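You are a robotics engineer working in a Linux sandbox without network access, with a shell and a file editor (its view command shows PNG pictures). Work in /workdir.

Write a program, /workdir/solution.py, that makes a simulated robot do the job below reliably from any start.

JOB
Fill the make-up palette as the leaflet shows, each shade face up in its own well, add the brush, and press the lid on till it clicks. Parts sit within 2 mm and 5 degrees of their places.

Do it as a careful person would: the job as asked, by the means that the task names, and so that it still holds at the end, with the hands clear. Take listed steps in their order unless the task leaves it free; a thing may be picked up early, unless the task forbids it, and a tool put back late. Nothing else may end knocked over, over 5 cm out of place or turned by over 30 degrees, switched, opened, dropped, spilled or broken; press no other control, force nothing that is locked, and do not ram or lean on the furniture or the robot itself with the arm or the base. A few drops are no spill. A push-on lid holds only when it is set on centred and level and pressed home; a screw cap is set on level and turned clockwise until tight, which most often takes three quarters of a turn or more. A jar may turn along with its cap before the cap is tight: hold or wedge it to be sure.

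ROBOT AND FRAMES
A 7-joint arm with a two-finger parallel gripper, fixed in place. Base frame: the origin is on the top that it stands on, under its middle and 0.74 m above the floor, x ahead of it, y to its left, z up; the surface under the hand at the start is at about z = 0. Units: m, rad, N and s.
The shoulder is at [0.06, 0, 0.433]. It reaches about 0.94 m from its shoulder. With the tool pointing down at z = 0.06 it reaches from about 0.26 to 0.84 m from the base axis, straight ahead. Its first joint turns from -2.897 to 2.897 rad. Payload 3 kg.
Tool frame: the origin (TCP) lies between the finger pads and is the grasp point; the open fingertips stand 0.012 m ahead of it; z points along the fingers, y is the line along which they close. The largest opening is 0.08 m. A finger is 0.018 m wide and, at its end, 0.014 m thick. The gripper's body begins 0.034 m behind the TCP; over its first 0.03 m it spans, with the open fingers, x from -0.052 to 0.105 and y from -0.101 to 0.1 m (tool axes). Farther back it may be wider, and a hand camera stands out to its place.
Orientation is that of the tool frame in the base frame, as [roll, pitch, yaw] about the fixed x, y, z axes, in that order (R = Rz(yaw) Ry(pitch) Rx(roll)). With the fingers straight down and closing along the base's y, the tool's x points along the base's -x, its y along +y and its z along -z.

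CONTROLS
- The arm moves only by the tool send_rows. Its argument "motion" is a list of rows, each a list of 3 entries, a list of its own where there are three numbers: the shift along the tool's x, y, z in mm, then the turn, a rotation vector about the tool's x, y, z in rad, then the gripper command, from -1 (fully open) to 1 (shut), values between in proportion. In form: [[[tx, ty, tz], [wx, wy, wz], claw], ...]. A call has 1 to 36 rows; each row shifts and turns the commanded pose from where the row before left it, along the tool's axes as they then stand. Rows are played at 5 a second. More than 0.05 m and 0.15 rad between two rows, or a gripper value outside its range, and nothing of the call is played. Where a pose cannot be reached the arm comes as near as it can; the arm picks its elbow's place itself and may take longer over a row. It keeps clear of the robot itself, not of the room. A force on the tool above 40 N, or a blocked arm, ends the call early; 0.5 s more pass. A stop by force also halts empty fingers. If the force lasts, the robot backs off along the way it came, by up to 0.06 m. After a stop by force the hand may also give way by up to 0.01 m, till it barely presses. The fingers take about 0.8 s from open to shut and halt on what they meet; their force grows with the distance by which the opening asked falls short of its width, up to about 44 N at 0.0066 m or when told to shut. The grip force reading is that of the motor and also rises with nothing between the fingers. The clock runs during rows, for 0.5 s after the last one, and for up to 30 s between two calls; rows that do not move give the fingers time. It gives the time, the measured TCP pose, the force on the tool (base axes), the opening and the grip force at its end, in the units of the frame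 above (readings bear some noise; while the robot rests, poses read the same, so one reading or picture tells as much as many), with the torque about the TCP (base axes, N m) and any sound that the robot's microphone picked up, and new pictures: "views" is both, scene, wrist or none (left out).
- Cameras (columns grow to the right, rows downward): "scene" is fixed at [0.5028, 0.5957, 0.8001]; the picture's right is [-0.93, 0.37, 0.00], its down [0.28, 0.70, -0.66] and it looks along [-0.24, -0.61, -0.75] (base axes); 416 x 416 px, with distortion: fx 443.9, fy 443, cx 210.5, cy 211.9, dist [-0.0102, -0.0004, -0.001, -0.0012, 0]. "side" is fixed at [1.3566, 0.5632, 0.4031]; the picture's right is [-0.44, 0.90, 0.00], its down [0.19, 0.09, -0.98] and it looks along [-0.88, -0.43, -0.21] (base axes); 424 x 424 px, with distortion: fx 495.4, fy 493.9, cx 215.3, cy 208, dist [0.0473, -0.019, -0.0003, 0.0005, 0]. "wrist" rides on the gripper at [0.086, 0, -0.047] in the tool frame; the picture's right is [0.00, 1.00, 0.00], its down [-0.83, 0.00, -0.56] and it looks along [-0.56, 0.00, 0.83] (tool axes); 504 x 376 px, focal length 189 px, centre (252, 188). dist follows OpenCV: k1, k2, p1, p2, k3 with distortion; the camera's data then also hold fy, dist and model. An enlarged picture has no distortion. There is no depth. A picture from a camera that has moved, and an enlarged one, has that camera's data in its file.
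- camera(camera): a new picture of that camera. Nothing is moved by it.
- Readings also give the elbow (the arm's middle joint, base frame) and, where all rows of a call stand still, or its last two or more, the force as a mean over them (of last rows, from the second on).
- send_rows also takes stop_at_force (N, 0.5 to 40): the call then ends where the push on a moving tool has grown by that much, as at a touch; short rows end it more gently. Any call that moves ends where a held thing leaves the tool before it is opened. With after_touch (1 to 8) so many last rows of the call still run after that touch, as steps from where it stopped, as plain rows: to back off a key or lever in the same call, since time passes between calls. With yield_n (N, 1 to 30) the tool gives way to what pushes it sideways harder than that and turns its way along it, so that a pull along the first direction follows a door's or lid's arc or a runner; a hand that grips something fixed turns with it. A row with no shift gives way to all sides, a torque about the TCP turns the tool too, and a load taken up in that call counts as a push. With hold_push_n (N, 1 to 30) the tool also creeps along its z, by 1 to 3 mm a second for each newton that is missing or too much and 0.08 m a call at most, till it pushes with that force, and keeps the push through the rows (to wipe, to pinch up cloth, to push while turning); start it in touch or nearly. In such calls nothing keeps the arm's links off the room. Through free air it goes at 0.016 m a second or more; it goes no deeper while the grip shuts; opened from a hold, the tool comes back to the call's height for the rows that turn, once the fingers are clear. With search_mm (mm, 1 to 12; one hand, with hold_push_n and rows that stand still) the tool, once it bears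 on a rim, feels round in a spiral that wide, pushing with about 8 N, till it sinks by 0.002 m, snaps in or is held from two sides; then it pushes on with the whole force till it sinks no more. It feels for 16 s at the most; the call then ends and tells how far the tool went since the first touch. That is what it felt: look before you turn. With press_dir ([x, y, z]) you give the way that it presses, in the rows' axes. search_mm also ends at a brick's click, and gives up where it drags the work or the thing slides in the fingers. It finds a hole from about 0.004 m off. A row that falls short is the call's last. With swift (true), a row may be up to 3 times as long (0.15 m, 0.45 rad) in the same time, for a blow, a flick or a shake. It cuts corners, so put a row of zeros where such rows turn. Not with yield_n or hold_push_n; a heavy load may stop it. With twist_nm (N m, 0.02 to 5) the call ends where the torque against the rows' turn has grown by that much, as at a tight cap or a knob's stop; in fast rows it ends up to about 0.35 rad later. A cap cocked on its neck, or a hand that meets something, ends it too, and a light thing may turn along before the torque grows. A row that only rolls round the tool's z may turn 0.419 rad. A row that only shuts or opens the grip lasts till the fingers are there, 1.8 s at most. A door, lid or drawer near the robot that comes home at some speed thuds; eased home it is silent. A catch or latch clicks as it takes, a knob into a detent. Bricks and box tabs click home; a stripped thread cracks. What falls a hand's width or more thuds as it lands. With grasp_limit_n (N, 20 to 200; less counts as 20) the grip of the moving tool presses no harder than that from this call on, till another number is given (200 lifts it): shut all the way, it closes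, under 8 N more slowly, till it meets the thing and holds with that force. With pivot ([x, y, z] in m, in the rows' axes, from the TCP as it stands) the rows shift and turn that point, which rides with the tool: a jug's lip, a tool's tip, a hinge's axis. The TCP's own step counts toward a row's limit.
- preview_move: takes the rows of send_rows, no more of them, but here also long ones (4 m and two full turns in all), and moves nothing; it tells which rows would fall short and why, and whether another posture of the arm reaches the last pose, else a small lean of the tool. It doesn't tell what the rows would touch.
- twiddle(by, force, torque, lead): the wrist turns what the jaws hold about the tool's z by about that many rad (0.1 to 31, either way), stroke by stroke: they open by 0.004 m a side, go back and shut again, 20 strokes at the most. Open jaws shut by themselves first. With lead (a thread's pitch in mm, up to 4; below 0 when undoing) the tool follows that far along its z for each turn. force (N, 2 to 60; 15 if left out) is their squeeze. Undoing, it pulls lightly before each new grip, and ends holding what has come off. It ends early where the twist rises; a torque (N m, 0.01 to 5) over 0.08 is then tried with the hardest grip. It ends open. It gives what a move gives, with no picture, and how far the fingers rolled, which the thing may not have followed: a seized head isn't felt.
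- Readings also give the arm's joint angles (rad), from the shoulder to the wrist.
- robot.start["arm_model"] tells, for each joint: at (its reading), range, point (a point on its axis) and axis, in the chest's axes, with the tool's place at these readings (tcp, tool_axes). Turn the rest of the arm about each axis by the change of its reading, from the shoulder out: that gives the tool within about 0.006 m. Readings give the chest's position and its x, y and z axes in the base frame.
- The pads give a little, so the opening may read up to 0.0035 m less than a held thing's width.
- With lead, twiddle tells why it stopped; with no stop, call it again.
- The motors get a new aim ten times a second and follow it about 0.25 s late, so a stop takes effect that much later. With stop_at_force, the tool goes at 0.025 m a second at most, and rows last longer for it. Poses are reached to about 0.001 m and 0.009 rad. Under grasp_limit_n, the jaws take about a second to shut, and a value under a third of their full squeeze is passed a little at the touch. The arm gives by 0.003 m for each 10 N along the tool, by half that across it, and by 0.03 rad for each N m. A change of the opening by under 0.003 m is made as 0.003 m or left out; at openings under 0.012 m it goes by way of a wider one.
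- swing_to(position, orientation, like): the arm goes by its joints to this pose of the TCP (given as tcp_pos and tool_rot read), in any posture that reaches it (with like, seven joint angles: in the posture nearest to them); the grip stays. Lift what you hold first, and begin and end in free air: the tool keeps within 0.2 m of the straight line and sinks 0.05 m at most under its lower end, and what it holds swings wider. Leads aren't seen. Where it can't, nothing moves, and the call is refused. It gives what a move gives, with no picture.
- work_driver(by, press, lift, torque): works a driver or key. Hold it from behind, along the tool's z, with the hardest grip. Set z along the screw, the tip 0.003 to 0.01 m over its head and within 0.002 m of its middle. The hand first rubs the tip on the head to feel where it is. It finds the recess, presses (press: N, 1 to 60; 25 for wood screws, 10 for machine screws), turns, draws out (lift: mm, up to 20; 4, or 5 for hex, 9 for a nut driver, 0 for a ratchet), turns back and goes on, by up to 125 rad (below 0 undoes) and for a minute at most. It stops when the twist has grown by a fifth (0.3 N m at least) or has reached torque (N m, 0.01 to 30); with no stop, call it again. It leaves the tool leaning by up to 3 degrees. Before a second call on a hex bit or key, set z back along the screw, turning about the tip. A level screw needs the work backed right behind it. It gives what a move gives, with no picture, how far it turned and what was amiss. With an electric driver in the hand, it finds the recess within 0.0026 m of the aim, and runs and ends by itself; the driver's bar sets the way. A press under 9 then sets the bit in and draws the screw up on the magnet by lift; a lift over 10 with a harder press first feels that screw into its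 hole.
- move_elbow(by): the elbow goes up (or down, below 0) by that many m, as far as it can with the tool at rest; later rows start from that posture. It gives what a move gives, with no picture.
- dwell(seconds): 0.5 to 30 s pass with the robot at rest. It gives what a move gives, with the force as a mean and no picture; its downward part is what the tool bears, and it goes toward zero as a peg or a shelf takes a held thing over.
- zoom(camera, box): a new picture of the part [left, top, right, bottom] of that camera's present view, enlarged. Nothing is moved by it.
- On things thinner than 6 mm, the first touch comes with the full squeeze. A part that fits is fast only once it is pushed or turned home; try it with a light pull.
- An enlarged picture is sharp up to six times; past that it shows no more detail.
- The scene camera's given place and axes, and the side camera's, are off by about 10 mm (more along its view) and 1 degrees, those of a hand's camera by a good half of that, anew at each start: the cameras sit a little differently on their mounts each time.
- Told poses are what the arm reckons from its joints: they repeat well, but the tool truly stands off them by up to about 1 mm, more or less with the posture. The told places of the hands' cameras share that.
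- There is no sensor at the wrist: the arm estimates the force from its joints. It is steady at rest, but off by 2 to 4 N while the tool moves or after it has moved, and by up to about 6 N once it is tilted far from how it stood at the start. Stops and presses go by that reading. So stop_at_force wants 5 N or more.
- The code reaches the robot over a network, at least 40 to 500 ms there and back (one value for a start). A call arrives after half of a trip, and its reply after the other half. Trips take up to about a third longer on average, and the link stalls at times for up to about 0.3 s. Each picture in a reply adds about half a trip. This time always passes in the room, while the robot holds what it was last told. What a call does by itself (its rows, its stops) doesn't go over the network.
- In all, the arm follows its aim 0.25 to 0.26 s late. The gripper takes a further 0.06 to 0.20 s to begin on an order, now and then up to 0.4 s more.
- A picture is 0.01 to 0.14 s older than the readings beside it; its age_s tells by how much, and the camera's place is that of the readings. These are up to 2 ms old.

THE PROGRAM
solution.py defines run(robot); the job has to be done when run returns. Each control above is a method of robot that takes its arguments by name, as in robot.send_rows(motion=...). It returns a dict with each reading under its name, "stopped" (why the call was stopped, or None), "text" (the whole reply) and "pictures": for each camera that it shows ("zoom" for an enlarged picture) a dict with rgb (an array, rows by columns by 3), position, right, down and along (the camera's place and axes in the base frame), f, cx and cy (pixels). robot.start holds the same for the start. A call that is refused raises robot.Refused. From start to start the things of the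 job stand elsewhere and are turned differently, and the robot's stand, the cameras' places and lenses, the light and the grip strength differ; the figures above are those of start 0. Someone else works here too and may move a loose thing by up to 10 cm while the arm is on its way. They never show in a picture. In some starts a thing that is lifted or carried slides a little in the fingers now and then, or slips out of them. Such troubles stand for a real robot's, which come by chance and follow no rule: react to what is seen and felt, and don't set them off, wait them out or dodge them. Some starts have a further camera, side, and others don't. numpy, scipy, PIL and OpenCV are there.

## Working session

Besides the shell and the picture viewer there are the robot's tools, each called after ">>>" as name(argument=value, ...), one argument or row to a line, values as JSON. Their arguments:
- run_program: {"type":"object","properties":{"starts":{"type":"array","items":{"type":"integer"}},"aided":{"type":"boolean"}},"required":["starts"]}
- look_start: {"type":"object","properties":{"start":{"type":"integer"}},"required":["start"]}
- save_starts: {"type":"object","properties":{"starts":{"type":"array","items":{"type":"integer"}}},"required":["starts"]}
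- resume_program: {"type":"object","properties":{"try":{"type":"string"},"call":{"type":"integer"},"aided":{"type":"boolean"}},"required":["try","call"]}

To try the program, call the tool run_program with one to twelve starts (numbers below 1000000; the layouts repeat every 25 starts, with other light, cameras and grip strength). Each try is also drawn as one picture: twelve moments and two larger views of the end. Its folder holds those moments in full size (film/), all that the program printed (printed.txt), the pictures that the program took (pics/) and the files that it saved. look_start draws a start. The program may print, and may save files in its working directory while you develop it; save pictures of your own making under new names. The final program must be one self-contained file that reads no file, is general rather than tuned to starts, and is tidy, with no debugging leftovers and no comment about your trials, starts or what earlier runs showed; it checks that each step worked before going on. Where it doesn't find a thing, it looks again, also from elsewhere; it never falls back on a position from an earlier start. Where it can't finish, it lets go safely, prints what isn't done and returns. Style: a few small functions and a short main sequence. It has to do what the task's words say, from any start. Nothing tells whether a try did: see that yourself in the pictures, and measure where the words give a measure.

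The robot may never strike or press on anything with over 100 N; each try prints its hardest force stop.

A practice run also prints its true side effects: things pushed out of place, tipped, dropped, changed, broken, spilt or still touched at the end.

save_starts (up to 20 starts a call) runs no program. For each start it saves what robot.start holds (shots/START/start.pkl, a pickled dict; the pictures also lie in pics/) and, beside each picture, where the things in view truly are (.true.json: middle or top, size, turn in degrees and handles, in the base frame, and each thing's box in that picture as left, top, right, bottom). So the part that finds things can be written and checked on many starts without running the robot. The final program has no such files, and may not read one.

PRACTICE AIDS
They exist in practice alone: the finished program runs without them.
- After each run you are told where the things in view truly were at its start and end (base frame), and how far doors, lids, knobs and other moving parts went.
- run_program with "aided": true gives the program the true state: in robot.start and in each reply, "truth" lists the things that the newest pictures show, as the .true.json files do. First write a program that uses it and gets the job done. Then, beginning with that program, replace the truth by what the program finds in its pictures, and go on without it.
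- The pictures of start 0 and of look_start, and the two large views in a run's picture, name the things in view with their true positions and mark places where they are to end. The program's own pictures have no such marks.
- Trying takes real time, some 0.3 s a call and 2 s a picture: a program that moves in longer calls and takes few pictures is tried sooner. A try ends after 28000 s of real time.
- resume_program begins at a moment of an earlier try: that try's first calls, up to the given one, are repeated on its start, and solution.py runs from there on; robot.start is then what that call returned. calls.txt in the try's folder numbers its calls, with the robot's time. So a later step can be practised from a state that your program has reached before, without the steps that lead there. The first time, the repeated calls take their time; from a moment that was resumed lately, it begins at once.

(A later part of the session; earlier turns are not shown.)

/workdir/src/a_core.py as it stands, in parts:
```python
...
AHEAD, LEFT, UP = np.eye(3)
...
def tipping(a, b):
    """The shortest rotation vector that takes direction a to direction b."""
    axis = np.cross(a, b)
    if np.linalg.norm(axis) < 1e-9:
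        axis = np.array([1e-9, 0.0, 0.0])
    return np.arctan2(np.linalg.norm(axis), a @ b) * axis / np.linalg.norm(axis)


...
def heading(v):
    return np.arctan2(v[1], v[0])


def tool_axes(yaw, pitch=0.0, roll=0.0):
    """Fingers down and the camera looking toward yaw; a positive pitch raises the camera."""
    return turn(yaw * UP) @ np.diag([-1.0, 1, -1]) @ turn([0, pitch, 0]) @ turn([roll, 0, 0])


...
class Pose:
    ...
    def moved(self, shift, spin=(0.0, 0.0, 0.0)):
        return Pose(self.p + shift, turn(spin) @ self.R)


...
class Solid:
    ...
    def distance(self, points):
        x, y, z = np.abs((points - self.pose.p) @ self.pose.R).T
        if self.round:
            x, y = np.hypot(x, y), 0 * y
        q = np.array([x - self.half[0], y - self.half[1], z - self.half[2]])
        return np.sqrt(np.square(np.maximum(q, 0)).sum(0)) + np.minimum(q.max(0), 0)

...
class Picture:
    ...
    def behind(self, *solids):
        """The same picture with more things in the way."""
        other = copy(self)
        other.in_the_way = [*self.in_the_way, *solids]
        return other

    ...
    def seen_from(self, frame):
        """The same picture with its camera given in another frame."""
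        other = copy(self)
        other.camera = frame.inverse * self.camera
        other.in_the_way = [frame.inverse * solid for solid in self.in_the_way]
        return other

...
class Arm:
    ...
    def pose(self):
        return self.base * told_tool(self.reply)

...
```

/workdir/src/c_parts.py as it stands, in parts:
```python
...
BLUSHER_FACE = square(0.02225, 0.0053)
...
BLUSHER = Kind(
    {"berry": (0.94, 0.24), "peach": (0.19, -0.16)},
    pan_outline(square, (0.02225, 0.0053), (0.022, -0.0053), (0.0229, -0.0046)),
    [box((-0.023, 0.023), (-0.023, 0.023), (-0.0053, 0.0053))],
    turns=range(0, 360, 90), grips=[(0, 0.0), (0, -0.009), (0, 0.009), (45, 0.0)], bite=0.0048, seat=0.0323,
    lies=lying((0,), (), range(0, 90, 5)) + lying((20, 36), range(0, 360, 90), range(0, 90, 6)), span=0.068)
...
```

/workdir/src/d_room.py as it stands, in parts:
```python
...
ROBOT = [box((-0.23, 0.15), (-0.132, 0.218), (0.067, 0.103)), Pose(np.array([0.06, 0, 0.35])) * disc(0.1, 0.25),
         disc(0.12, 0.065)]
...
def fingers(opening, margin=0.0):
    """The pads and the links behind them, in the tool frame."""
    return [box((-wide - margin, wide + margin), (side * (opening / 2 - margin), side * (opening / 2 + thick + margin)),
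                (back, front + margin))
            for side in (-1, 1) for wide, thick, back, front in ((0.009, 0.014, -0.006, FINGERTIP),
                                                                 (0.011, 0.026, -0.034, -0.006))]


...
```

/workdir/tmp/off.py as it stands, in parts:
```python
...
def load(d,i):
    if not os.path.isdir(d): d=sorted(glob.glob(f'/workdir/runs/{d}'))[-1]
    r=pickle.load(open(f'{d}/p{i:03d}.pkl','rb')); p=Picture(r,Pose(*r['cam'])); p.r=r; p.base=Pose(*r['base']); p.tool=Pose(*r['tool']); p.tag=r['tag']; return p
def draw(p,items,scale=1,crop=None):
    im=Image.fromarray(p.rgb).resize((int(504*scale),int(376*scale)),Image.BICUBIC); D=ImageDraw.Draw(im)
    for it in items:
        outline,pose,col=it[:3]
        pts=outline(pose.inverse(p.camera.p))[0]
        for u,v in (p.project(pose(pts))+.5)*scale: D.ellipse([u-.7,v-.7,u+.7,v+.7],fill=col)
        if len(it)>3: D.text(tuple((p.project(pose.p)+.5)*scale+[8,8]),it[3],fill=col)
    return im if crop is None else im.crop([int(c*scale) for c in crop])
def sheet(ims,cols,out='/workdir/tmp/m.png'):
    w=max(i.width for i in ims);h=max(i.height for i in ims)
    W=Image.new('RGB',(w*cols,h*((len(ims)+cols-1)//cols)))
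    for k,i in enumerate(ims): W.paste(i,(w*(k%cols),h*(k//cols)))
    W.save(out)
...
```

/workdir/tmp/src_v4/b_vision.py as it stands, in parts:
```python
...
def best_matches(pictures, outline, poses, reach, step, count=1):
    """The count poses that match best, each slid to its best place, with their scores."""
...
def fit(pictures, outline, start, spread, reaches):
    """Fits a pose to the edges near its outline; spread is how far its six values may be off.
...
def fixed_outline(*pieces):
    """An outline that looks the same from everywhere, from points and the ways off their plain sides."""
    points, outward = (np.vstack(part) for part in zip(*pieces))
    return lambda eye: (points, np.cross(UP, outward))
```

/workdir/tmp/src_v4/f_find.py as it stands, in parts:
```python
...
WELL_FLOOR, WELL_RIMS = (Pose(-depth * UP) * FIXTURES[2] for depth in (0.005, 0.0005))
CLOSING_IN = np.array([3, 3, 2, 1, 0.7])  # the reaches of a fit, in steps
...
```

```bash
cd /workdir && awk '/^== berry None call 595/{f=1} f' runs/031_start114/log.txt | grep -v "  q \[\|visit\|spot\|shade\|inspect\|2nd\|\[pic" | cut -c1-170 | head -120; ls runs/031_start114 | grep -v "^p[0-9]\|^s[0-9]"; cat tmp/pm.py; cat tmp/off.py
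```

```text
== berry None call 595
   seated None [56.0235, -34.0662, 3.2283] 165.7615
  plan None cost 4.8942 slant 125.0 hold [-7.0, 0.0, 10.0] lean 40.7619 open 0.053 free -6.6593
   pregrasp [-0.6125, 1.0908, 0.0] [0.0002, -0.0, 0.0007] 0.4383
      ! stopped in row 4: the force on the tool changed by as much as was asked; the commanded pose now lies on the row's line, as far along as the tool got None []
   at grip [0.5858, 0.2312, 7.1678] [0.0005, -0.0036, 0.0017] [-0.8, 0.8, -1.1]
   untwist [-1.515, -0.11, 0.764, 2.848, 0.215, 0.382, -2.522] 1202.3
        -> [-0.777, -0.086, -0.026, 2.855, 0.01, 0.368, -2.379] 1204.9 None
   untwist [-0.955, -0.089, 0.454, 2.85, 0.108, 0.374, -1.646] 1254.7
        -> [-0.578, -0.08, 0.052, 2.85, 0.009, 0.374, -1.574] 1256.7 None
   untwist [0.344, -0.133, -0.974, 2.843, -0.293, 0.393, 1.047] 1301.1
        -> [-0.613, -0.082, 0.054, 2.854, -0.007, 0.374, 0.848] 1304.0 None
TROUBLE berry the hand met something on its way down
== berry None call 659
FOUND berry [0.2715, -0.0338, 0.0233] 0.0 72.442
   seated berry [216.4268, -66.9295, -9.0] 17.5263
  plan berry cost 0.6665 slant 0.0 hold [16.0, 0.0, 11.0] lean 0.0 open 0.06 free 4.3
   pregrasp [0.1175, -0.1296, -0.0] [-0.0, -0.0, 0.0014] 0.9411
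   at grip [0.2656, -0.1471, 0.1002] [-0.0016, 0.0, 0.0013] [1.0, -1.3, 0.4]
   shut 0.0449 28.8 0.046 [0.7, -1.4, 0.3] [0.2352, -0.2424, 0.1004]
   wells [-0.1108, 0.0351, 0.1892] [-0.0, -0.0, 0.0007] 0.7469
   in hand [-0.9457, 0.2255, -0.6236] [0.4561, -0.3203, 0.0] 0.9808 [np.float64(0.9), np.float64(0.9), np.float64(0.9), np.float64(0.73)]
      hold [15.7524, 0.1981, 10.0939] slide 0.9694
   in [0.1029, -0.1415, -0.1] [1.1, -0.8, -0.1] depth 2.3037
   in hand [-0.7158, -0.2414, 0.8915] [-0.4942, -0.2191, -0.0045] 1.0439 [np.float64(0.96), np.float64(0.96), np.float64(0.96), np.float64(0.5)]
      hold [15.7735, -0.0299, 10.2827] slide 0.2894
   opened 0.0508 [1.4, -0.4, 0.5]
   confirm 0.931
   seated berry [-0.4223, 0.2493, 0.1862] 0.2131
   seated berry [-0.4223, 0.2493, 0.1862] 0.2131
== peach None call 713
   seated peach [135.0479, -41.6399, -9.0] 1.3552
  plan peach cost 0.9005 slant 25.0 hold [-7.0, 0.0, 12.0] lean 25.0 open 0.06 free 4.4548
   pregrasp [0.6146, 0.6589, 0.0] [0.0, 0.0, 0.0078] 0.7086
   at grip [-0.1449, -0.3146, 0.1146] [0.0037, -0.0057, -0.0045] [1.5, -0.6, 1.0]
   shut 0.0451 28.9 0.046 [1.5, -0.6, 1.1] [-0.1441, -0.3147, 0.1151]
   wells [0.041, 0.7475, -0.314] [-0.0, -0.0, 0.0014] 0.7901
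   in hand [-1.1637, 0.5437, -0.1914] [-0.6056, -1.1121, -0.2824] 0.9263 [np.float64(0.85), np.float64(0.46), np.float64(0.45), np.float64(0.33)]
      hold [-7.5328, 0.4825, 11.3611] slide 0.8449
      ! stopped in row 5: the force on the tool changed by as much as was asked; the commanded pose now lies on the row's line, as far along as the tool got None []
   in [0.1323, -0.1733, 2.3207] [2.0, 0.7, 1.2] depth 3.1424
   in hand [0.3423, -0.2116, 2.0855] [0.2547, 1.9799, 0.0991] 0.9112 [np.float64(0.83), np.float64(0.66), np.float64(0.68), np.float64(0.74)]
      hold [-7.1181, 0.2752, 13.3668] slide 1.6599
TROUBLE peach it did not go into its place
== peach peach call 729
   wells [0.1946, 0.2631, -0.3905] [-0.0, -0.0, -0.0017] 0.7781
   in hand [-2.1541, 0.0707, 0.707] [-0.1158, -0.6776, -0.0468] 0.7708 [np.float64(0.69), np.float64(0.25), np.float64(0.42), np.float64(0.29)]
      hold [-7.514, 0.2946, 12.8641] slide 0.6039
      ! stopped in row 4: the force on the tool changed by as much as was asked; the commanded pose now lies on the row's line, as far along as the tool got None []
   in [0.5254, 0.1499, 3.8131] [1.7, -0.6, -0.5] depth 4.2448
   in hand [-0.246, -0.0154, 0.5585] [0.6187, -3.4011, 0.32] 0.9004 [np.float64(0.82), np.float64(0.23), np.float64(0.42), np.float64(0.22)]
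      hold [-7.4265, 0.273, 13.1389] slide 0.2724
TROUBLE peach it did not go into its place
   in hand [-1.8372, 0.3617, 1.9955] [0.1703, -3.7233, 0.0783] 0.8446 [np.float64(0.76), np.float64(0.82), np.float64(0.82), np.float64(0.67)]
      hold [-7.441, 0.5517, 13.8164] slide 0.5792
   down [-0.6338, 0.3043, 0.5013] 1.9679 [1.5, -0.3, 1.5]
   opened 0.0588 [1.9, 0.2, -0.1]
FOUND peach [-0.2634, -0.0901, 0.0233] 0.0 30.0662
== peach None call 750
   seated peach [-318.5363, -57.2644, -9.0] 30.1642
  plan peach cost 0.41 slant 0.0 hold [0.0, 0.0, 11.0] lean 0.0 open 0.06 free 4.3
   pregrasp [-0.2402, -0.2531, -0.0] [0.0, -0.0, -0.0025] 0.8558
   at grip [-0.2445, 0.2019, -0.4998] [0.0036, -0.002, 0.0044] [1.0, 0.7, 0.1]
   shut 0.0451 28.9 0.046 [0.8, 0.6, 0.2] [-0.2449, 0.2012, -0.2998]
   wells [-0.0176, 0.0839, 0.5174] [-0.0, -0.0, 0.0029] 0.8424
   in hand [0.023, -0.0878, -0.1674] [0.397, -0.7082, 0.0] 1.0066 [np.float64(0.93), np.float64(0.56), np.float64(0.32), np.float64(0.36)]
      hold [-0.3122, -0.0653, 10.6135] slide 0.1267
   in [-0.4705, 0.0958, 0.4] [2.3, -1.1, -0.4] depth 2.9167
   in hand [2.799, -0.6329, 1.8552] [-0.2229, -10.3662, -0.0746] 0.7607 [np.float64(0.55), np.float64(0.76), np.float64(0.37), np.float64(0.45)]
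      hold [1.4177, -0.6642, 13.2355] slide 2.775
TROUBLE peach it did not go into its place
== peach peach call 766
   wells [0.2559, -0.4203, 0.5401] [-0.0, -0.0, 0.0026] 0.8404
   in hand [-0.7088, 0.7804, 0.1925] [-0.8567, 3.7515, -0.1565] 0.5521 [np.float64(0.47), np.float64(0.33), np.float64(0.39), np.float64(0.35)]
      hold [0.4625, 0.0556, 13.01] slide 0.7115
   wells [0.2864, -0.0054, 0.4674] [-0.0, -0.0, 0.0016] 0.8442
   in hand [-1.4349, -0.6475, 0.2921] [-0.7196, 0.9347, -0.104] 0.5963 [np.float64(0.52), np.float64(0.35), np.float64(0.37), np.float64(0.47)]
      hold [0.0845, -0.5732, 12.5209] slide 0.8136
   in [0.5559, 0.0111, -0.1082] [0.7, -1.4, 1.2] depth 3.2074
   in hand [6.1374, 1.3984, 7.8182] [-0.0066, 17.0282, -0.4283] 0.6485 [np.float64(0.42), np.float64(0.57), np.float64(0.65), np.float64(0.57)]
      hold [5.7479, 0.8332, 20.6918] slide 8.6526
TROUBLE peach it did not go into its place
   in hand [4.084, -2.4489, 3.8167] [0.6664, 34.1908, -0.9879] 0.7063 [np.float64(0.29), np.float64(0.69), np.float64(0.7), np.float64(0.71)]
      hold [10.0136, -1.5816, 25.1599] slide 5.2488
   down [0.0897, -0.4184, -0.7953] 16.856 [-0.3, -0.3, -0.4]
   opened 0.0603 [-0.2, -0.3, 0.0]
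FOUND peach [-0.2497, 0.056, 0.0233] 0.0 90.0097
== peach None call 790
   seated peach [-305.0595, 88.8821, -9.0] 0.0802
  plan peach cost 0.4113 slant 0.0 hold [0.0, 0.0, 11.0] lean 0.0 open 0.06 free 4.3
   pregrasp [-0.0201, 0.2077, 0.0] [0.0, 0.0, -0.0038] 0.8333
   at grip [-0.5772, 0.256, 0.3979] [-0.0036, -0.002, -0.0019] [1.3, -0.2, -1.8]
   shut 0.0449 28.8 0.046 [1.1, -0.5, -1.5] [-0.3816, -0.1474, 0.5995]
   wells [0.3295, -0.5708, 0.5255] [-0.0, -0.0, -0.0004] 0.8467
   in hand [-1.0836, 0.1866, 0.6089] [0.1976, 0.3071, 0.0] 0.9847 [np.float64(0.9), np.float64(0.39), np.float64(0.79), np.float64(0.39)]
      hold [-0.5071, 0.1285, 11.5035] slide 0.2107
   in [0.2079, 0.0761, -0.6] [0.8, 0.1, 0.6] depth 3.8001
   in hand [0.2215, -0.0592, -0.2499] [-0.1113, -1.1902, -0.0035] 1.0156 [np.float64(0.94), np.float64(0.19), np.float64(0.27), np.float64(0.12)]
      hold [-0.5266, 0.0905, 11.4558] slide 0.0737
   opened 0.0519 [0.5, 0.2, 0.8]
   confirm 0.844
   seated peach [0.2461, -0.1363, -0.4264] 0.9277
   seated peach [0.2461, -0.1363, -0.4264] 0.9277
== brush None call 808
  plan brush cost 1.3894 slant 20.0 hold [15.5526, 0.0, 18.2085] lean 20.0 open 0.026 free 3.4366
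   pregrasp [0.6013, -0.4509, -0.0] [-0.0, -0.0, 0.0021] 0.6833
   at grip [0.2875, -0.5649, 0.0082] [0.0005, -0.0049, 0.0029] [1.2, 0.9, -0.5]
   shut 0.0105 29.1 0.012 [1.2, 0.4, -1.1] [0.0887, -0.4703, 0.0389]
   wells [0.14, -0.1786, -0.2538] [-0.0, -0.0, 0.0013] 0.7194
   in hand [-0.9474, 0.471, 0.8608] [0.0427, -2.1792, 0.0156] 0.8953 [np.float64(0.82), np.float64(0.5), np.float64(0.51), np.float64(0.83)]
      hold [15.5872, 0.3805, 18.218] slide 0.3923
   in [-0.2595, -0.5931, -0.1545] [2.2, -1.1, -1.3] depth -4.969
   opened 0.0176 [2.0, -1.4, -1.7]
   wells [0.0175, -0.1297, -0.0667] [-0.0, -0.0, -0.002] 0.6887
   ferrule 0.5 98.88179779052734 27.0846004486084
   confirm 0.9386
   seated brush [0.3864, 0.074, 0.0603] 0.8985
   seated brush [0.3864, 0.074, 0.0603] 0.8985
== check None call 828
   wells [0.2579, -0.4409, -0.9931] [-0.0, -0.0, 0.0054] 0.6899
calls.txt
film
film.png
log.txt
pics
printed.txt
solution.py
import sys,pickle,glob
from PIL import Image, ImageDraw
# pm.py out cols scale dir:ids ...
out,cols,scale=sys.argv[1],int(sys.argv[2]),float(sys.argv[3])
ims=[]
for a in sys.argv[4:]:
    d,ids=a.split(':'); d=sorted(glob.glob(f'/workdir/runs/{d}'))[-1]
    for r in ids.split(','):
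        r=[int(v) for v in r.split('-')]
        for i in range(r[0],r[-1]+1):
            try: p=pickle.load(open(f'{d}/p{i:03d}.pkl','rb'))
            except FileNotFoundError: continue
            im=Image.fromarray(p['rgb']); im=im.resize((int(im.width*scale),int(im.height*scale)),Image.LANCZOS)
            ImageDraw.Draw(im).text((2,2),f"{d.split('/')[-1]} {i} {p['tag']}",fill='yellow'); ims.append(im)
w,h=ims[0].size
W=Image.new('RGB',(w*cols,h*((len(ims)+cols-1)//cols)))
for k,i in enumerate(ims): W.paste(i,(w*(k%cols),h*(k//cols)))
W.save(out)
import sys,glob,pickle,time,importlib.util,os
import numpy as np
from PIL import Image, ImageDraw
src=''.join(open(f).read() for f in sorted(glob.glob('/workdir/src/[a-y]_*.py')))
exec(compile(src,'sol','exec'),globals())
def log(*a): print(*[np.round(v, 4).tolist() if isinstance(v, (np.ndarray, float,np.floating)) else v for v in a])
def load(d,i):
    if not os.path.isdir(d): d=sorted(glob.glob(f'/workdir/runs/{d}'))[-1]
    r=pickle.load(open(f'{d}/p{i:03d}.pkl','rb')); p=Picture(r,Pose(*r['cam'])); p.r=r; p.base=Pose(*r['base']); p.tool=Pose(*r['tool']); p.tag=r['tag']; return p
def draw(p,items,scale=1,crop=None):
    im=Image.fromarray(p.rgb).resize((int(504*scale),int(376*scale)),Image.BICUBIC); D=ImageDraw.Draw(im)
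    for it in items:
        outline,pose,col=it[:3]
        pts=outline(pose.inverse(p.camera.p))[0]
        for u,v in (p.project(pose(pts))+.5)*scale: D.ellipse([u-.7,v-.7,u+.7,v+.7],fill=col)
        if len(it)>3: D.text(tuple((p.project(pose.p)+.5)*scale+[8,8]),it[3],fill=col)
    return im if crop is None else im.crop([int(c*scale) for c in crop])
def sheet(ims,cols,out='/workdir/tmp/m.png'):
    w=max(i.width for i in ims);h=max(i.height for i in ims)
    W=Image.new('RGB',(w*cols,h*((len(ims)+cols-1)//cols)))
    for k,i in enumerate(ims): W.paste(i,(w*(k%cols),h*(k//cols)))
    W.save(out)
def dataset(pat='009*'):
    for d in sorted(glob.glob(f'/workdir/runs/{pat}')):
        T=pickle.load(open(d+'/truth.pkl','rb')); n=len(glob.glob(d+'/p[0-9]*.pkl'))
        yield d.split('/')[-1],T,[load(d,i) for i in range(1,n+1)]
def tpose(p,t): return p.base*Pose(np.array(t['centre']),turn(np.radians(t['yaw'])*UP))
def rectimg(p,pose,z,hx,hy,res):
    x,y=np.meshgrid(np.arange(-hx,hx,res),np.arange(hy,-hy,-res))
    uv=p.project(pose(np.dstack([x,y,0*x+z]))).astype(np.float32)
    return Image.fromarray(cv2.remap(p.rgb,uv,None,cv2.INTER_CUBIC))
import json
def truth0(start):
    T={}
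    for f in glob.glob(f'/workdir/shots/{start%25}/pics/*.true.json'):
        for t in json.load(open(f))['things']: T[t['name']]=t
    return T

def recal(run,ids=(2,3,4,5,6,7,8),verbose=False):
    """returns all pictures of an old run with a fresh calibration"""
    outline=case_outline(); pts=outline(None)[0][::4]
    d=sorted(glob.glob(f'/workdir/runs/{run}'))[-1]; n=len(glob.glob(d+'/p[0-9]*.pkl'))
    P=[load(d,i) for i in range(1,n+1)]
    last=P[5]; M=Pose(*last.r['mount']); V=[]; B=last.base
    for p in P:
        p.camera=B*p.base.inverse*p.camera*Pose(*p.r['mount']).inverse*M; p.tool=B*p.base.inverse*p.tool; p.base=B
    for i in ids:
        p=P[i-1]; t=Pose(CASE_TOP*UP)
        if p.shows(t(pts)).mean()<0.45: continue
        s,q=best_matches([p],outline,[t.moved(z*UP) for z in (0,0.003,0.006)],0.012,0.0015)[0]
        pose,sup=fit([p],outline,q,[0.01]*3+[0.1]*3,(0.003,0.003,0.002,0.001,0.001))
        if sup>0.8:
            ok=p.shows(pose(pts)); V.append((p,ok,p.project(pose(pts[ok]))))
    def res(x):
        case=Pose(np.array([x[0],x[1],CASE_TOP]),turn(x[2]*UP)); e=Pose(x[3:6],turn(x[6:9]))
        o=[(p.project(case(pts[ok]),(p.camera*e).moved(w[:3],w[3:]))-px).ravel()/.3 for (p,ok,px),w in zip(V,x[9:].reshape(-1,6))]
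        return np.r_[np.concatenate(o),x[6:9]/.004,x[9:]/np.tile([.0004]*3+[.001]*3,len(V))]
    x=least_squares(res,np.zeros(9+6*len(V)),x_scale=1e-3).x
    F=Pose(np.array([x[0],x[1],0]),turn(x[2]*UP)).inverse; e=Pose(x[3:6],turn(x[6:9]))
    if verbose: print(run,len(V),(x[:9]*1e3).round(1))
    for p in P:
        p.camera=F*p.camera*e; p.tool=F*p.tool; p.base=F*p.base; p.mount=M*e
    return P
def recald():
    for run,(T,L) in pickle.load(open('/workdir/tmp/recal.pkl','rb')).items():
        P=[]
        for k,(rgb,f,c,cam,base,tag,tool) in enumerate(L):
            p=Picture(dict(rgb=rgb,f=f,cx=c[0]+.5,cy=c[1]+.5),Pose(*cam)); p.base=Pose(*base); p.tag=tag; p.tool=Pose(*tool); p.id=k+1; P.append(p)
        yield run,T,P
```

```bash
cd /workdir && python3 tmp/pm.py tmp/m.png 4 0.75 031_start114:92,96,98,110,111,141,145,156 && grep -n "^== peach" -A14 runs/031_start114/log.txt | grep "pic\|==" | head -30
```

```text
1008:== peach None call 713
1013-  [pic 190] peach t 1424.0 cpu 247.8
1019-  [pic 191] peach t 1439.4 cpu 247.9
1029:== peach peach call 729
1032-  [pic 193] peach t 1450.5 cpu 248.3
1038-  [pic 194] peach t 1456.2 cpu 248.4
1042-  [pic 195] peach t 1459.4 cpu 248.6
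1059:== peach None call 750
1064-  [pic 198] peach t 1487.6 cpu 251.4
1070-  [pic 199] peach t 1500.8 cpu 251.6
1079:== peach peach call 766
1082-  [pic 201] peach t 1511.7 cpu 252.1
1088-  [pic 202] peach t 1514.3 cpu 252.3
1093-  [pic 203] peach t 1520.3 cpu 252.6
1114:== peach None call 790
1119-  [pic 207] peach t 1554.0 cpu 256.9
1125-  [pic 208] peach t 1567.6 cpu 257.1
```

View /workdir/tmp/m.png

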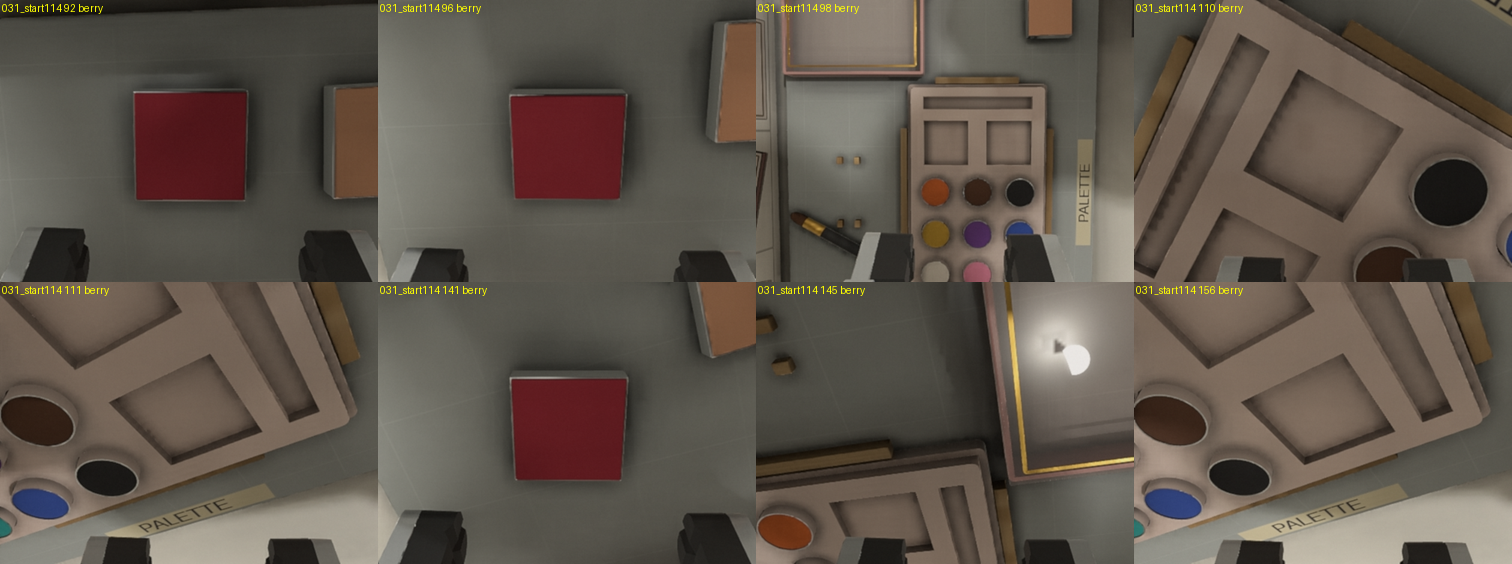

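```bash
cd /workdir && python3 tmp/pm.py tmp/m.png 3 1.0 031_start114:191-194,199-203
```

```text
(no output)
```

View /workdir/tmp/m.png

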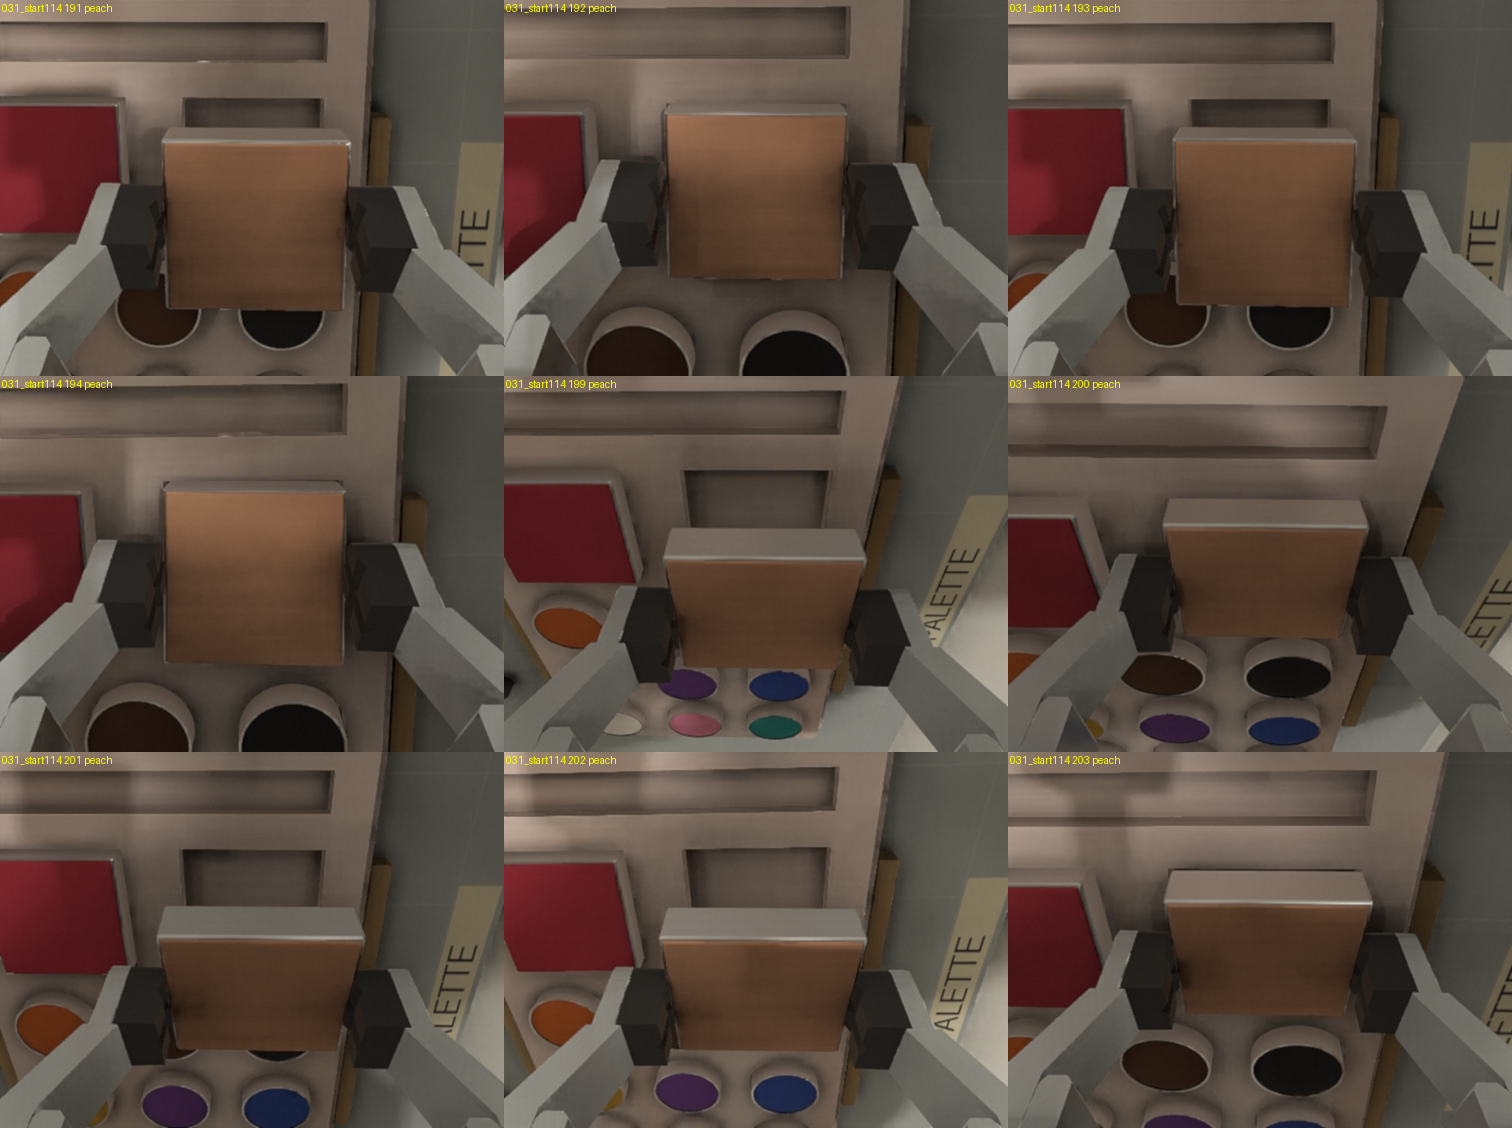

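```bash
cd /workdir && cat > tmp/inhand.py <<'EOF'
exec(open('/workdir/tmp/off.py').read())
def prep(p):
    p.in_the_way=[p.tool*s for s in fingers(p.r['opening'],0.002)]
    return p.behind(WELL_RIMS).seen_from(p.tool)
def fits(picture,hold,outline,kind=BLUSHER):
    step=max(kind.span/200,0.0006)
    guesses = [hold.moved(sag * UP, tip * LEFT) for sag in (-0.002, 0.0, 0.003, 0.006) for tip in np.linspace(-0.6, 0.6, 13)]
    slipped = [pose for _, pose in best_matches([picture], outline, guesses, 0.012, step, count=3)]
    spread = [0.002, 0.002, 0.002] + [0.05] * 3
    return [fit([picture], outline, Pose(pose.p * [1, 0, 1], pose.R), spread, step * CLOSING_IN) for pose in (hold, *slipped)]
if __name__=='__main__':
    ims=[]
    hold=Pose(np.array([0,0,.011]),tool_axes(0,0).T)
    for i in (199,200,201,203):
        p=prep(load('031_start114',i))
        for o in (fixed_outline(BLUSHER_FACE),BLUSHER.outline):
            F=fits(p,hold,o)
            print(i,[(np.round(f.p*1e3,1).tolist(),round(np.degrees(tipping(hold.R[:,2],f.R[:,2]))[1],1),round(s,2)) for f,s in F])
            ims.append(draw(p,[(o,F[0][0],'lime'),(o,max(F[1:],key=lambda f:f[1])[0],'red')],2,(130,80,390,290)))
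    sheet([ims[k] for k in (0,2,4,6,1,3,5,7)],4)
EOF
python3 tmp/inhand.py
```

```text
199 [([-0.2, -0.1, 10.5], np.float64(-0.7), np.float64(0.93)), ([16.1, -0.3, 9.9], np.float64(-39.2), np.float64(0.54)), ([13.3, -1.0, 17.6], np.float64(-22.3), np.float64(0.31)), ([12.3, -1.5, 17.5], np.float64(-29.0), np.float64(0.35))]
199 [([-0.4, -0.1, 10.7], np.float64(-0.8), np.float64(0.93)), ([16.1, -0.3, 9.9], np.float64(-39.3), np.float64(0.54)), ([11.1, 1.9, 18.2], np.float64(-35.9), np.float64(0.33)), ([14.5, -0.1, 13.4], np.float64(-32.0), np.float64(0.34))]
200 [([-0.3, 0.7, 10.6], np.float64(0.0), np.float64(0.56)), ([-0.4, 0.7, 10.6], np.float64(0.0), np.float64(0.57)), ([7.2, -1.1, 13.7], np.float64(-28.6), np.float64(0.68)), ([-3.5, 0.5, 17.2], np.float64(-16.9), np.float64(0.81))]
200 [([-0.3, 0.7, 10.6], np.float64(0.0), np.float64(0.56)), ([-0.4, 0.7, 10.6], np.float64(0.0), np.float64(0.57)), ([-12.0, -0.8, 11.3], np.float64(-34.1), np.float64(0.27)), ([13.6, 0.6, 11.8], np.float64(12.3), np.float64(0.55))]
201 [([-0.7, 0.9, 11.3], np.float64(0.2), np.float64(0.88)), ([10.7, 0.0, 13.3], np.float64(-34.3), np.float64(0.38)), ([12.2, -0.6, 17.0], np.float64(-34.8), np.float64(0.35)), ([11.3, 0.4, 12.6], np.float64(-31.3), np.float64(0.31))]
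201 [([0.5, 1.0, 11.1], np.float64(-0.9), np.float64(0.91)), ([11.3, 0.2, 12.6], np.float64(-31.3), np.float64(0.33)), ([8.8, -1.8, 18.0], np.float64(-26.8), np.float64(0.1)), ([10.4, -0.0, 13.5], np.float64(-34.8), np.float64(0.33))]
203 [([-0.6, 0.1, 10.6], np.float64(0.4), np.float64(0.87)), ([6.6, 0.1, 13.8], np.float64(18.6), np.float64(0.49)), ([11.3, -0.1, 12.2], np.float64(6.0), np.float64(0.48)), ([6.4, -1.6, 16.0], np.float64(2.8), np.float64(0.45))]
203 [([0.4, 0.2, 10.4], np.float64(-0.6), np.float64(0.94)), ([11.9, -1.3, 15.2], np.float64(6.6), np.float64(0.44)), ([16.0, -1.1, 15.8], np.float64(21.7), np.float64(0.59)), ([17.5, 0.6, 11.2], np.float64(16.5), np.float64(0.47))]
```

View /workdir/tmp/m.png

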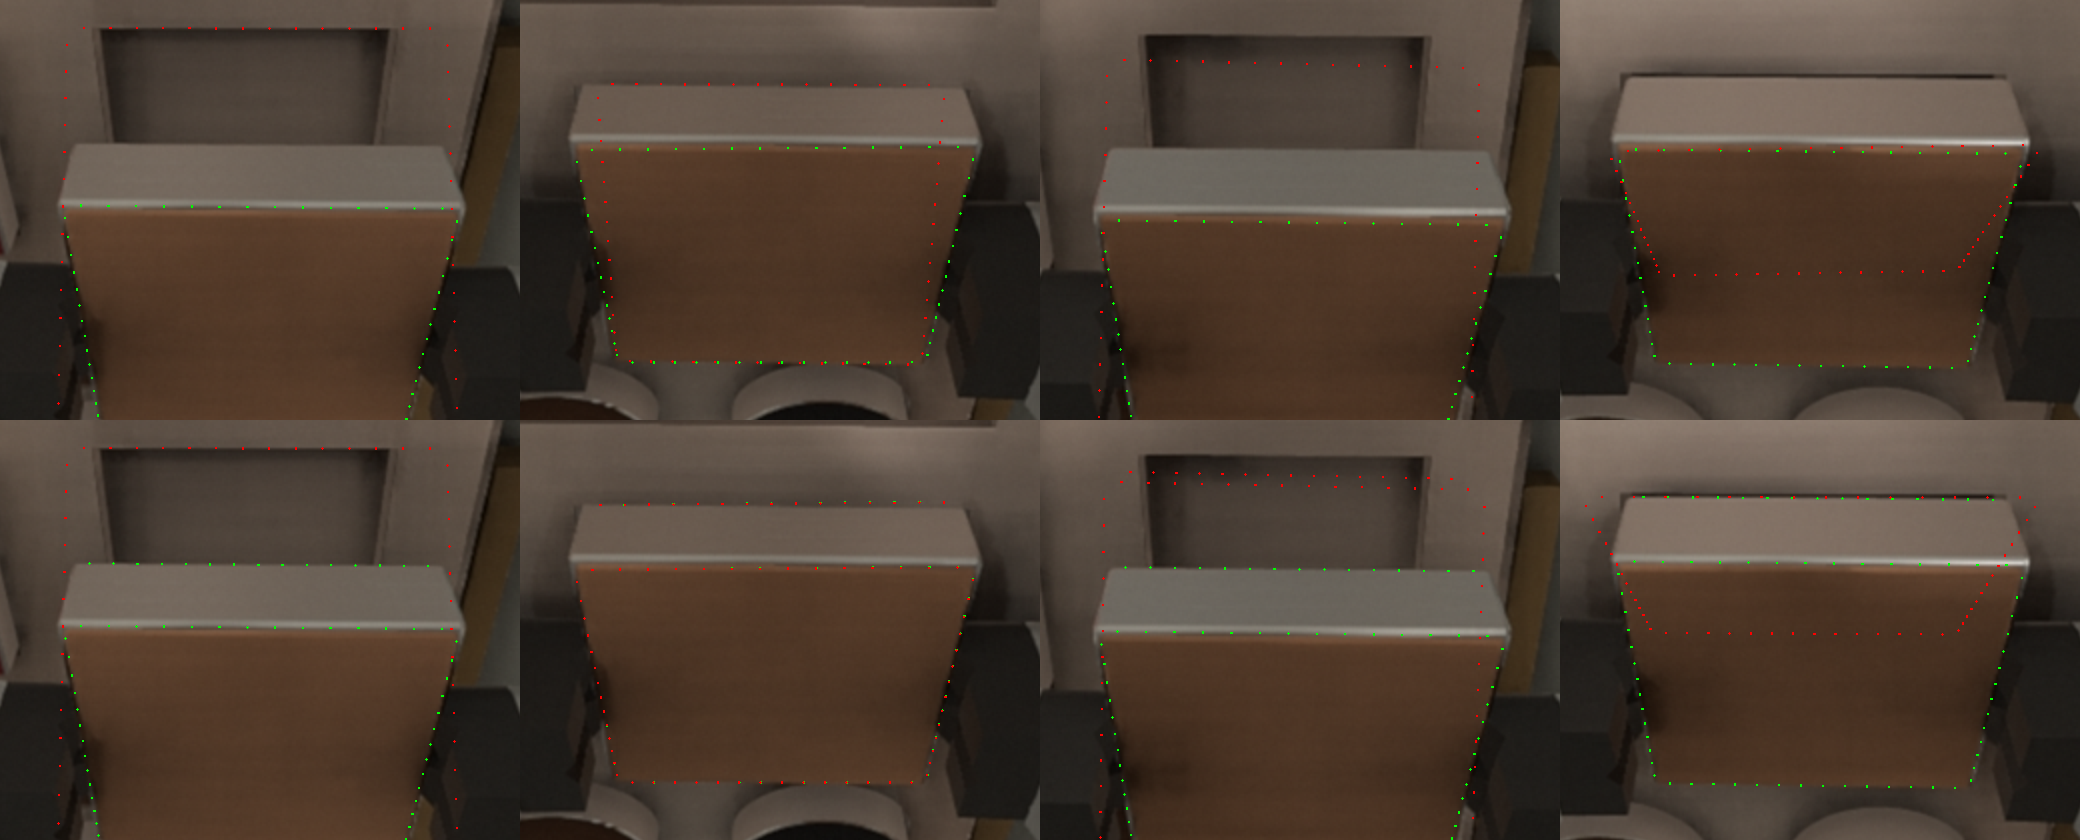

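```bash
cd /workdir && cat > tmp/t1.py <<'EOF'
exec(open('/workdir/tmp/off.py').read())
for i in (92,96,141):
    p=load('031_start114',i)
    print(i,'base',p.base.p.round(3),np.degrees(heading(p.base.R[:,0])).round(1),'tool',p.tool.p.round(3),p.tool.R[:,2].round(2),p.tool.R[:,1].round(2),[round(float((p.base*s).distance(np.array([[.271,-.05,.075]]))[0]),3) for s in ROBOT])
EOF
python3 tmp/t1.py; grep -c "left the tool" runs/03[01]*/log.txt runs/02[4-6]*/log.txt | grep -v ":0"; grep -B3 "left the tool;.* None" runs/031*/log.txt runs/026*/log.txt runs/025*/log.txt| grep -v "^--" | cut -c1-150 | head -80
```

```text
92 base [ 0.301 -0.264  0.   ] -179.7 tool [ 0.271 -0.052  0.087] [-0.01 -0.43 -0.9 ] [-1.    0.03 -0.  ] [0.082, 0.119, 0.097]
96 base [ 0.301 -0.264  0.   ] -179.7 tool [ 0.272 -0.03   0.09 ] [-0.01 -0.26 -0.97] [-1.    0.04  0.  ] [0.082, 0.119, 0.097]
141 base [ 0.301 -0.264  0.   ] -179.7 tool [ 0.275 -0.027  0.09 ] [-0.08 -0.25 -0.97] [-0.96  0.29  0.  ] [0.082, 0.119, 0.097]
runs/031_start112/log.txt:1
runs/031_start114/log.txt:4
runs/031_start121/log.txt:3
runs/024_start12/log.txt:2
runs/024_start19/log.txt:1
runs/024_start22/log.txt:2
runs/024_start23/log.txt:4
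runs/025_start109/log.txt:2
runs/025_start22/log.txt:2
runs/026_start105/log.txt:1
runs/026_start111/log.txt:1
runs/026_start27/log.txt:2
runs/031_start112/log.txt-   pregrasp [-0.8904, 0.1084, -0.0] [-0.0008, -0.0, 0.0011] 0.6471
runs/031_start112/log.txt-   at grip [0.4806, -0.3509, -0.035] [-0.0005, -0.0039, -0.0002] [1.4, -0.7, 1.0]
runs/031_start112/log.txt-   shut 0.0453 22.1 0.046 [0.6, -1.8, 1.0] [0.4623, -0.25, 0.1013]
runs/031_start112/log.txt:      ! stopped in row 6: the held thing left the tool; the commanded pose is now the measured one None []
runs/031_start114/log.txt-   at grip [-0.2464, 0.4213, 0.2906] [0.0019, 0.0013, 0.0036] [2.3, -0.7, 1.5]
runs/031_start114/log.txt-   shut 0.0449 29.0 0.046 [2.5, -0.7, 1.7] [-0.4759, 0.2291, 0.2938]
runs/031_start114/log.txt-   visit [0.0565, 0.033, 0.0777] ok
runs/031_start114/log.txt:      ! stopped in row 3: the held thing left the tool; the commanded pose is now the measured one None []
runs/031_start114/log.txt-   pregrasp [0.585, -0.0548, -0.0] [-0.0, 0.0, 0.0006] 0.7971
runs/031_start114/log.txt-   at grip [0.6057, -0.2773, -0.2542] [0.0003, -0.0012, 0.0004] [1.7, 0.3, 0.4]
runs/031_start114/log.txt-   shut 0.0449 28.8 0.046 [1.5, 0.2, 0.6] [0.6762, -0.2816, -0.1317]
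runs/031_start114/log.txt:      ! stopped in row 7: the held thing left the tool; the commanded pose is now the measured one None []
runs/031_start114/log.txt-   pregrasp [0.1707, 0.199, -0.0] [-0.0, 0.0, 0.0015] 0.9065
runs/031_start114/log.txt-   at grip [0.0036, 0.124, 0.4122] [0.0001, -0.0012, -0.0019] [0.5, -0.4, 0.8]
runs/031_start114/log.txt-   shut 0.0449 29.0 0.046 [0.5, -0.5, 0.9] [-0.0223, 0.124, 0.5088]
runs/031_start114/log.txt:      ! stopped in row 6: the held thing left the tool; the commanded pose is now the measured one None []
runs/031_start121/log.txt-   in hand [-0.9009, -0.2725, 1.5345] [0.0553, 0.9105, 0.0] 0.9609 [np.float64(0.88), np.float64(0.86), np.float64(0.18), np
runs/031_start121/log.txt-   bottom? 0.7039 0.8092 0.521
runs/031_start121/log.txt-      hold [0.0196, -0.2908, 11.8036] slide 0.774
runs/031_start121/log.txt:      ! stopped in row 1: the held thing left the tool; the commanded pose is now the measured one None []
runs/031_start121/log.txt-   at grip [0.2919, 0.2069, -0.6003] [0.0016, 0.002, 0.001] [-0.8, 0.1, -0.4]
runs/031_start121/log.txt-   shut 0.0108 27.7 0.012 [-0.9, 0.2, -0.4] [0.2525, 0.115, -0.6003]
runs/031_start121/log.txt-   visit [0.097, 0.0003, 0.0816] ok
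runs/031_start121/log.txt:      ! stopped in row 3: the held thing left the tool; the commanded pose is now the measured one None []
runs/026_start105/log.txt-   pregrasp [0.974, -1.0149, -0.0] [-0.0, -0.0, -0.0017] 0.6455
runs/026_start105/log.txt-   at grip [-0.2265, 0.1692, 0.4225] [-0.0034, 0.0019, -0.0034] [-0.1, -0.3, 2.3]
runs/026_start105/log.txt-   shut 0.021 25.4 0.022 [0.0, 0.7, 0.6] [-0.1287, 0.1648, 0.4238]
runs/026_start105/log.txt:      ! stopped in row 5: the held thing left the tool; the commanded pose is now the measured one None []
runs/026_start111/log.txt-   pregrasp [0.1776, -0.053, 0.0] [-0.0, -0.0, -0.0043] 0.7341
runs/026_start111/log.txt-   at grip [-0.2295, -0.0088, 0.2] [-0.0016, -0.0, -0.0011] [-0.2, 0.6, 2.2]
runs/026_start111/log.txt-   shut 0.0208 31.3 0.022 [-0.4, 0.1, 1.9] [-0.2301, -0.1094, 0.1002]
runs/026_start111/log.txt:      ! stopped in row 6: the held thing left the tool; the commanded pose is now the measured one None []
runs/026_start27/log.txt-   at grip [-0.3791, 0.2039, -0.0985] [0.0036, 0.002, -0.0035] [-2.9, -1.0, 1.4]
runs/026_start27/log.txt-   shut 0.045 25.4 0.046 [-1.0, -0.2, 0.4] [-0.0083, -0.0473, 0.0003]
runs/026_start27/log.txt-   visit [0.055, -0.02, 0.075] ok
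runs/026_start27/log.txt:      ! stopped in row 5: the held thing left the tool; the commanded pose is now the measured one None []
runs/025_start109/log.txt-   at grip [-0.1743, 1.2264, 0.568] [0.0024, -0.0005, -0.0043] [1.9, 0.2, 0.7]
runs/025_start109/log.txt-   shut 0.0286 26.1 0.03 [0.5, 1.0, 1.6] [0.0345, 0.299, 0.2966]
runs/025_start109/log.txt-   visit [-0.0399, -0.0454, 0.0764] ok
runs/025_start109/log.txt:      ! stopped in row 7: the held thing left the tool; the commanded pose is now the measured one None []
runs/025_start22/log.txt-   at grip [0.0501, 0.0729, 0.1506] [0.0006, 0.0003, 0.0005] [0.6, -0.4, -0.3]
runs/025_start22/log.txt-   shut 0.0284 24.8 0.03 [0.7, -0.5, -0.3] [0.0414, 0.0732, 0.2502]
runs/025_start22/log.txt-   visit [-0.0417, 0.0009, 0.0757] ok
runs/025_start22/log.txt:      ! stopped in row 6: the held thing left the tool; the commanded pose is now the measured one None []
```

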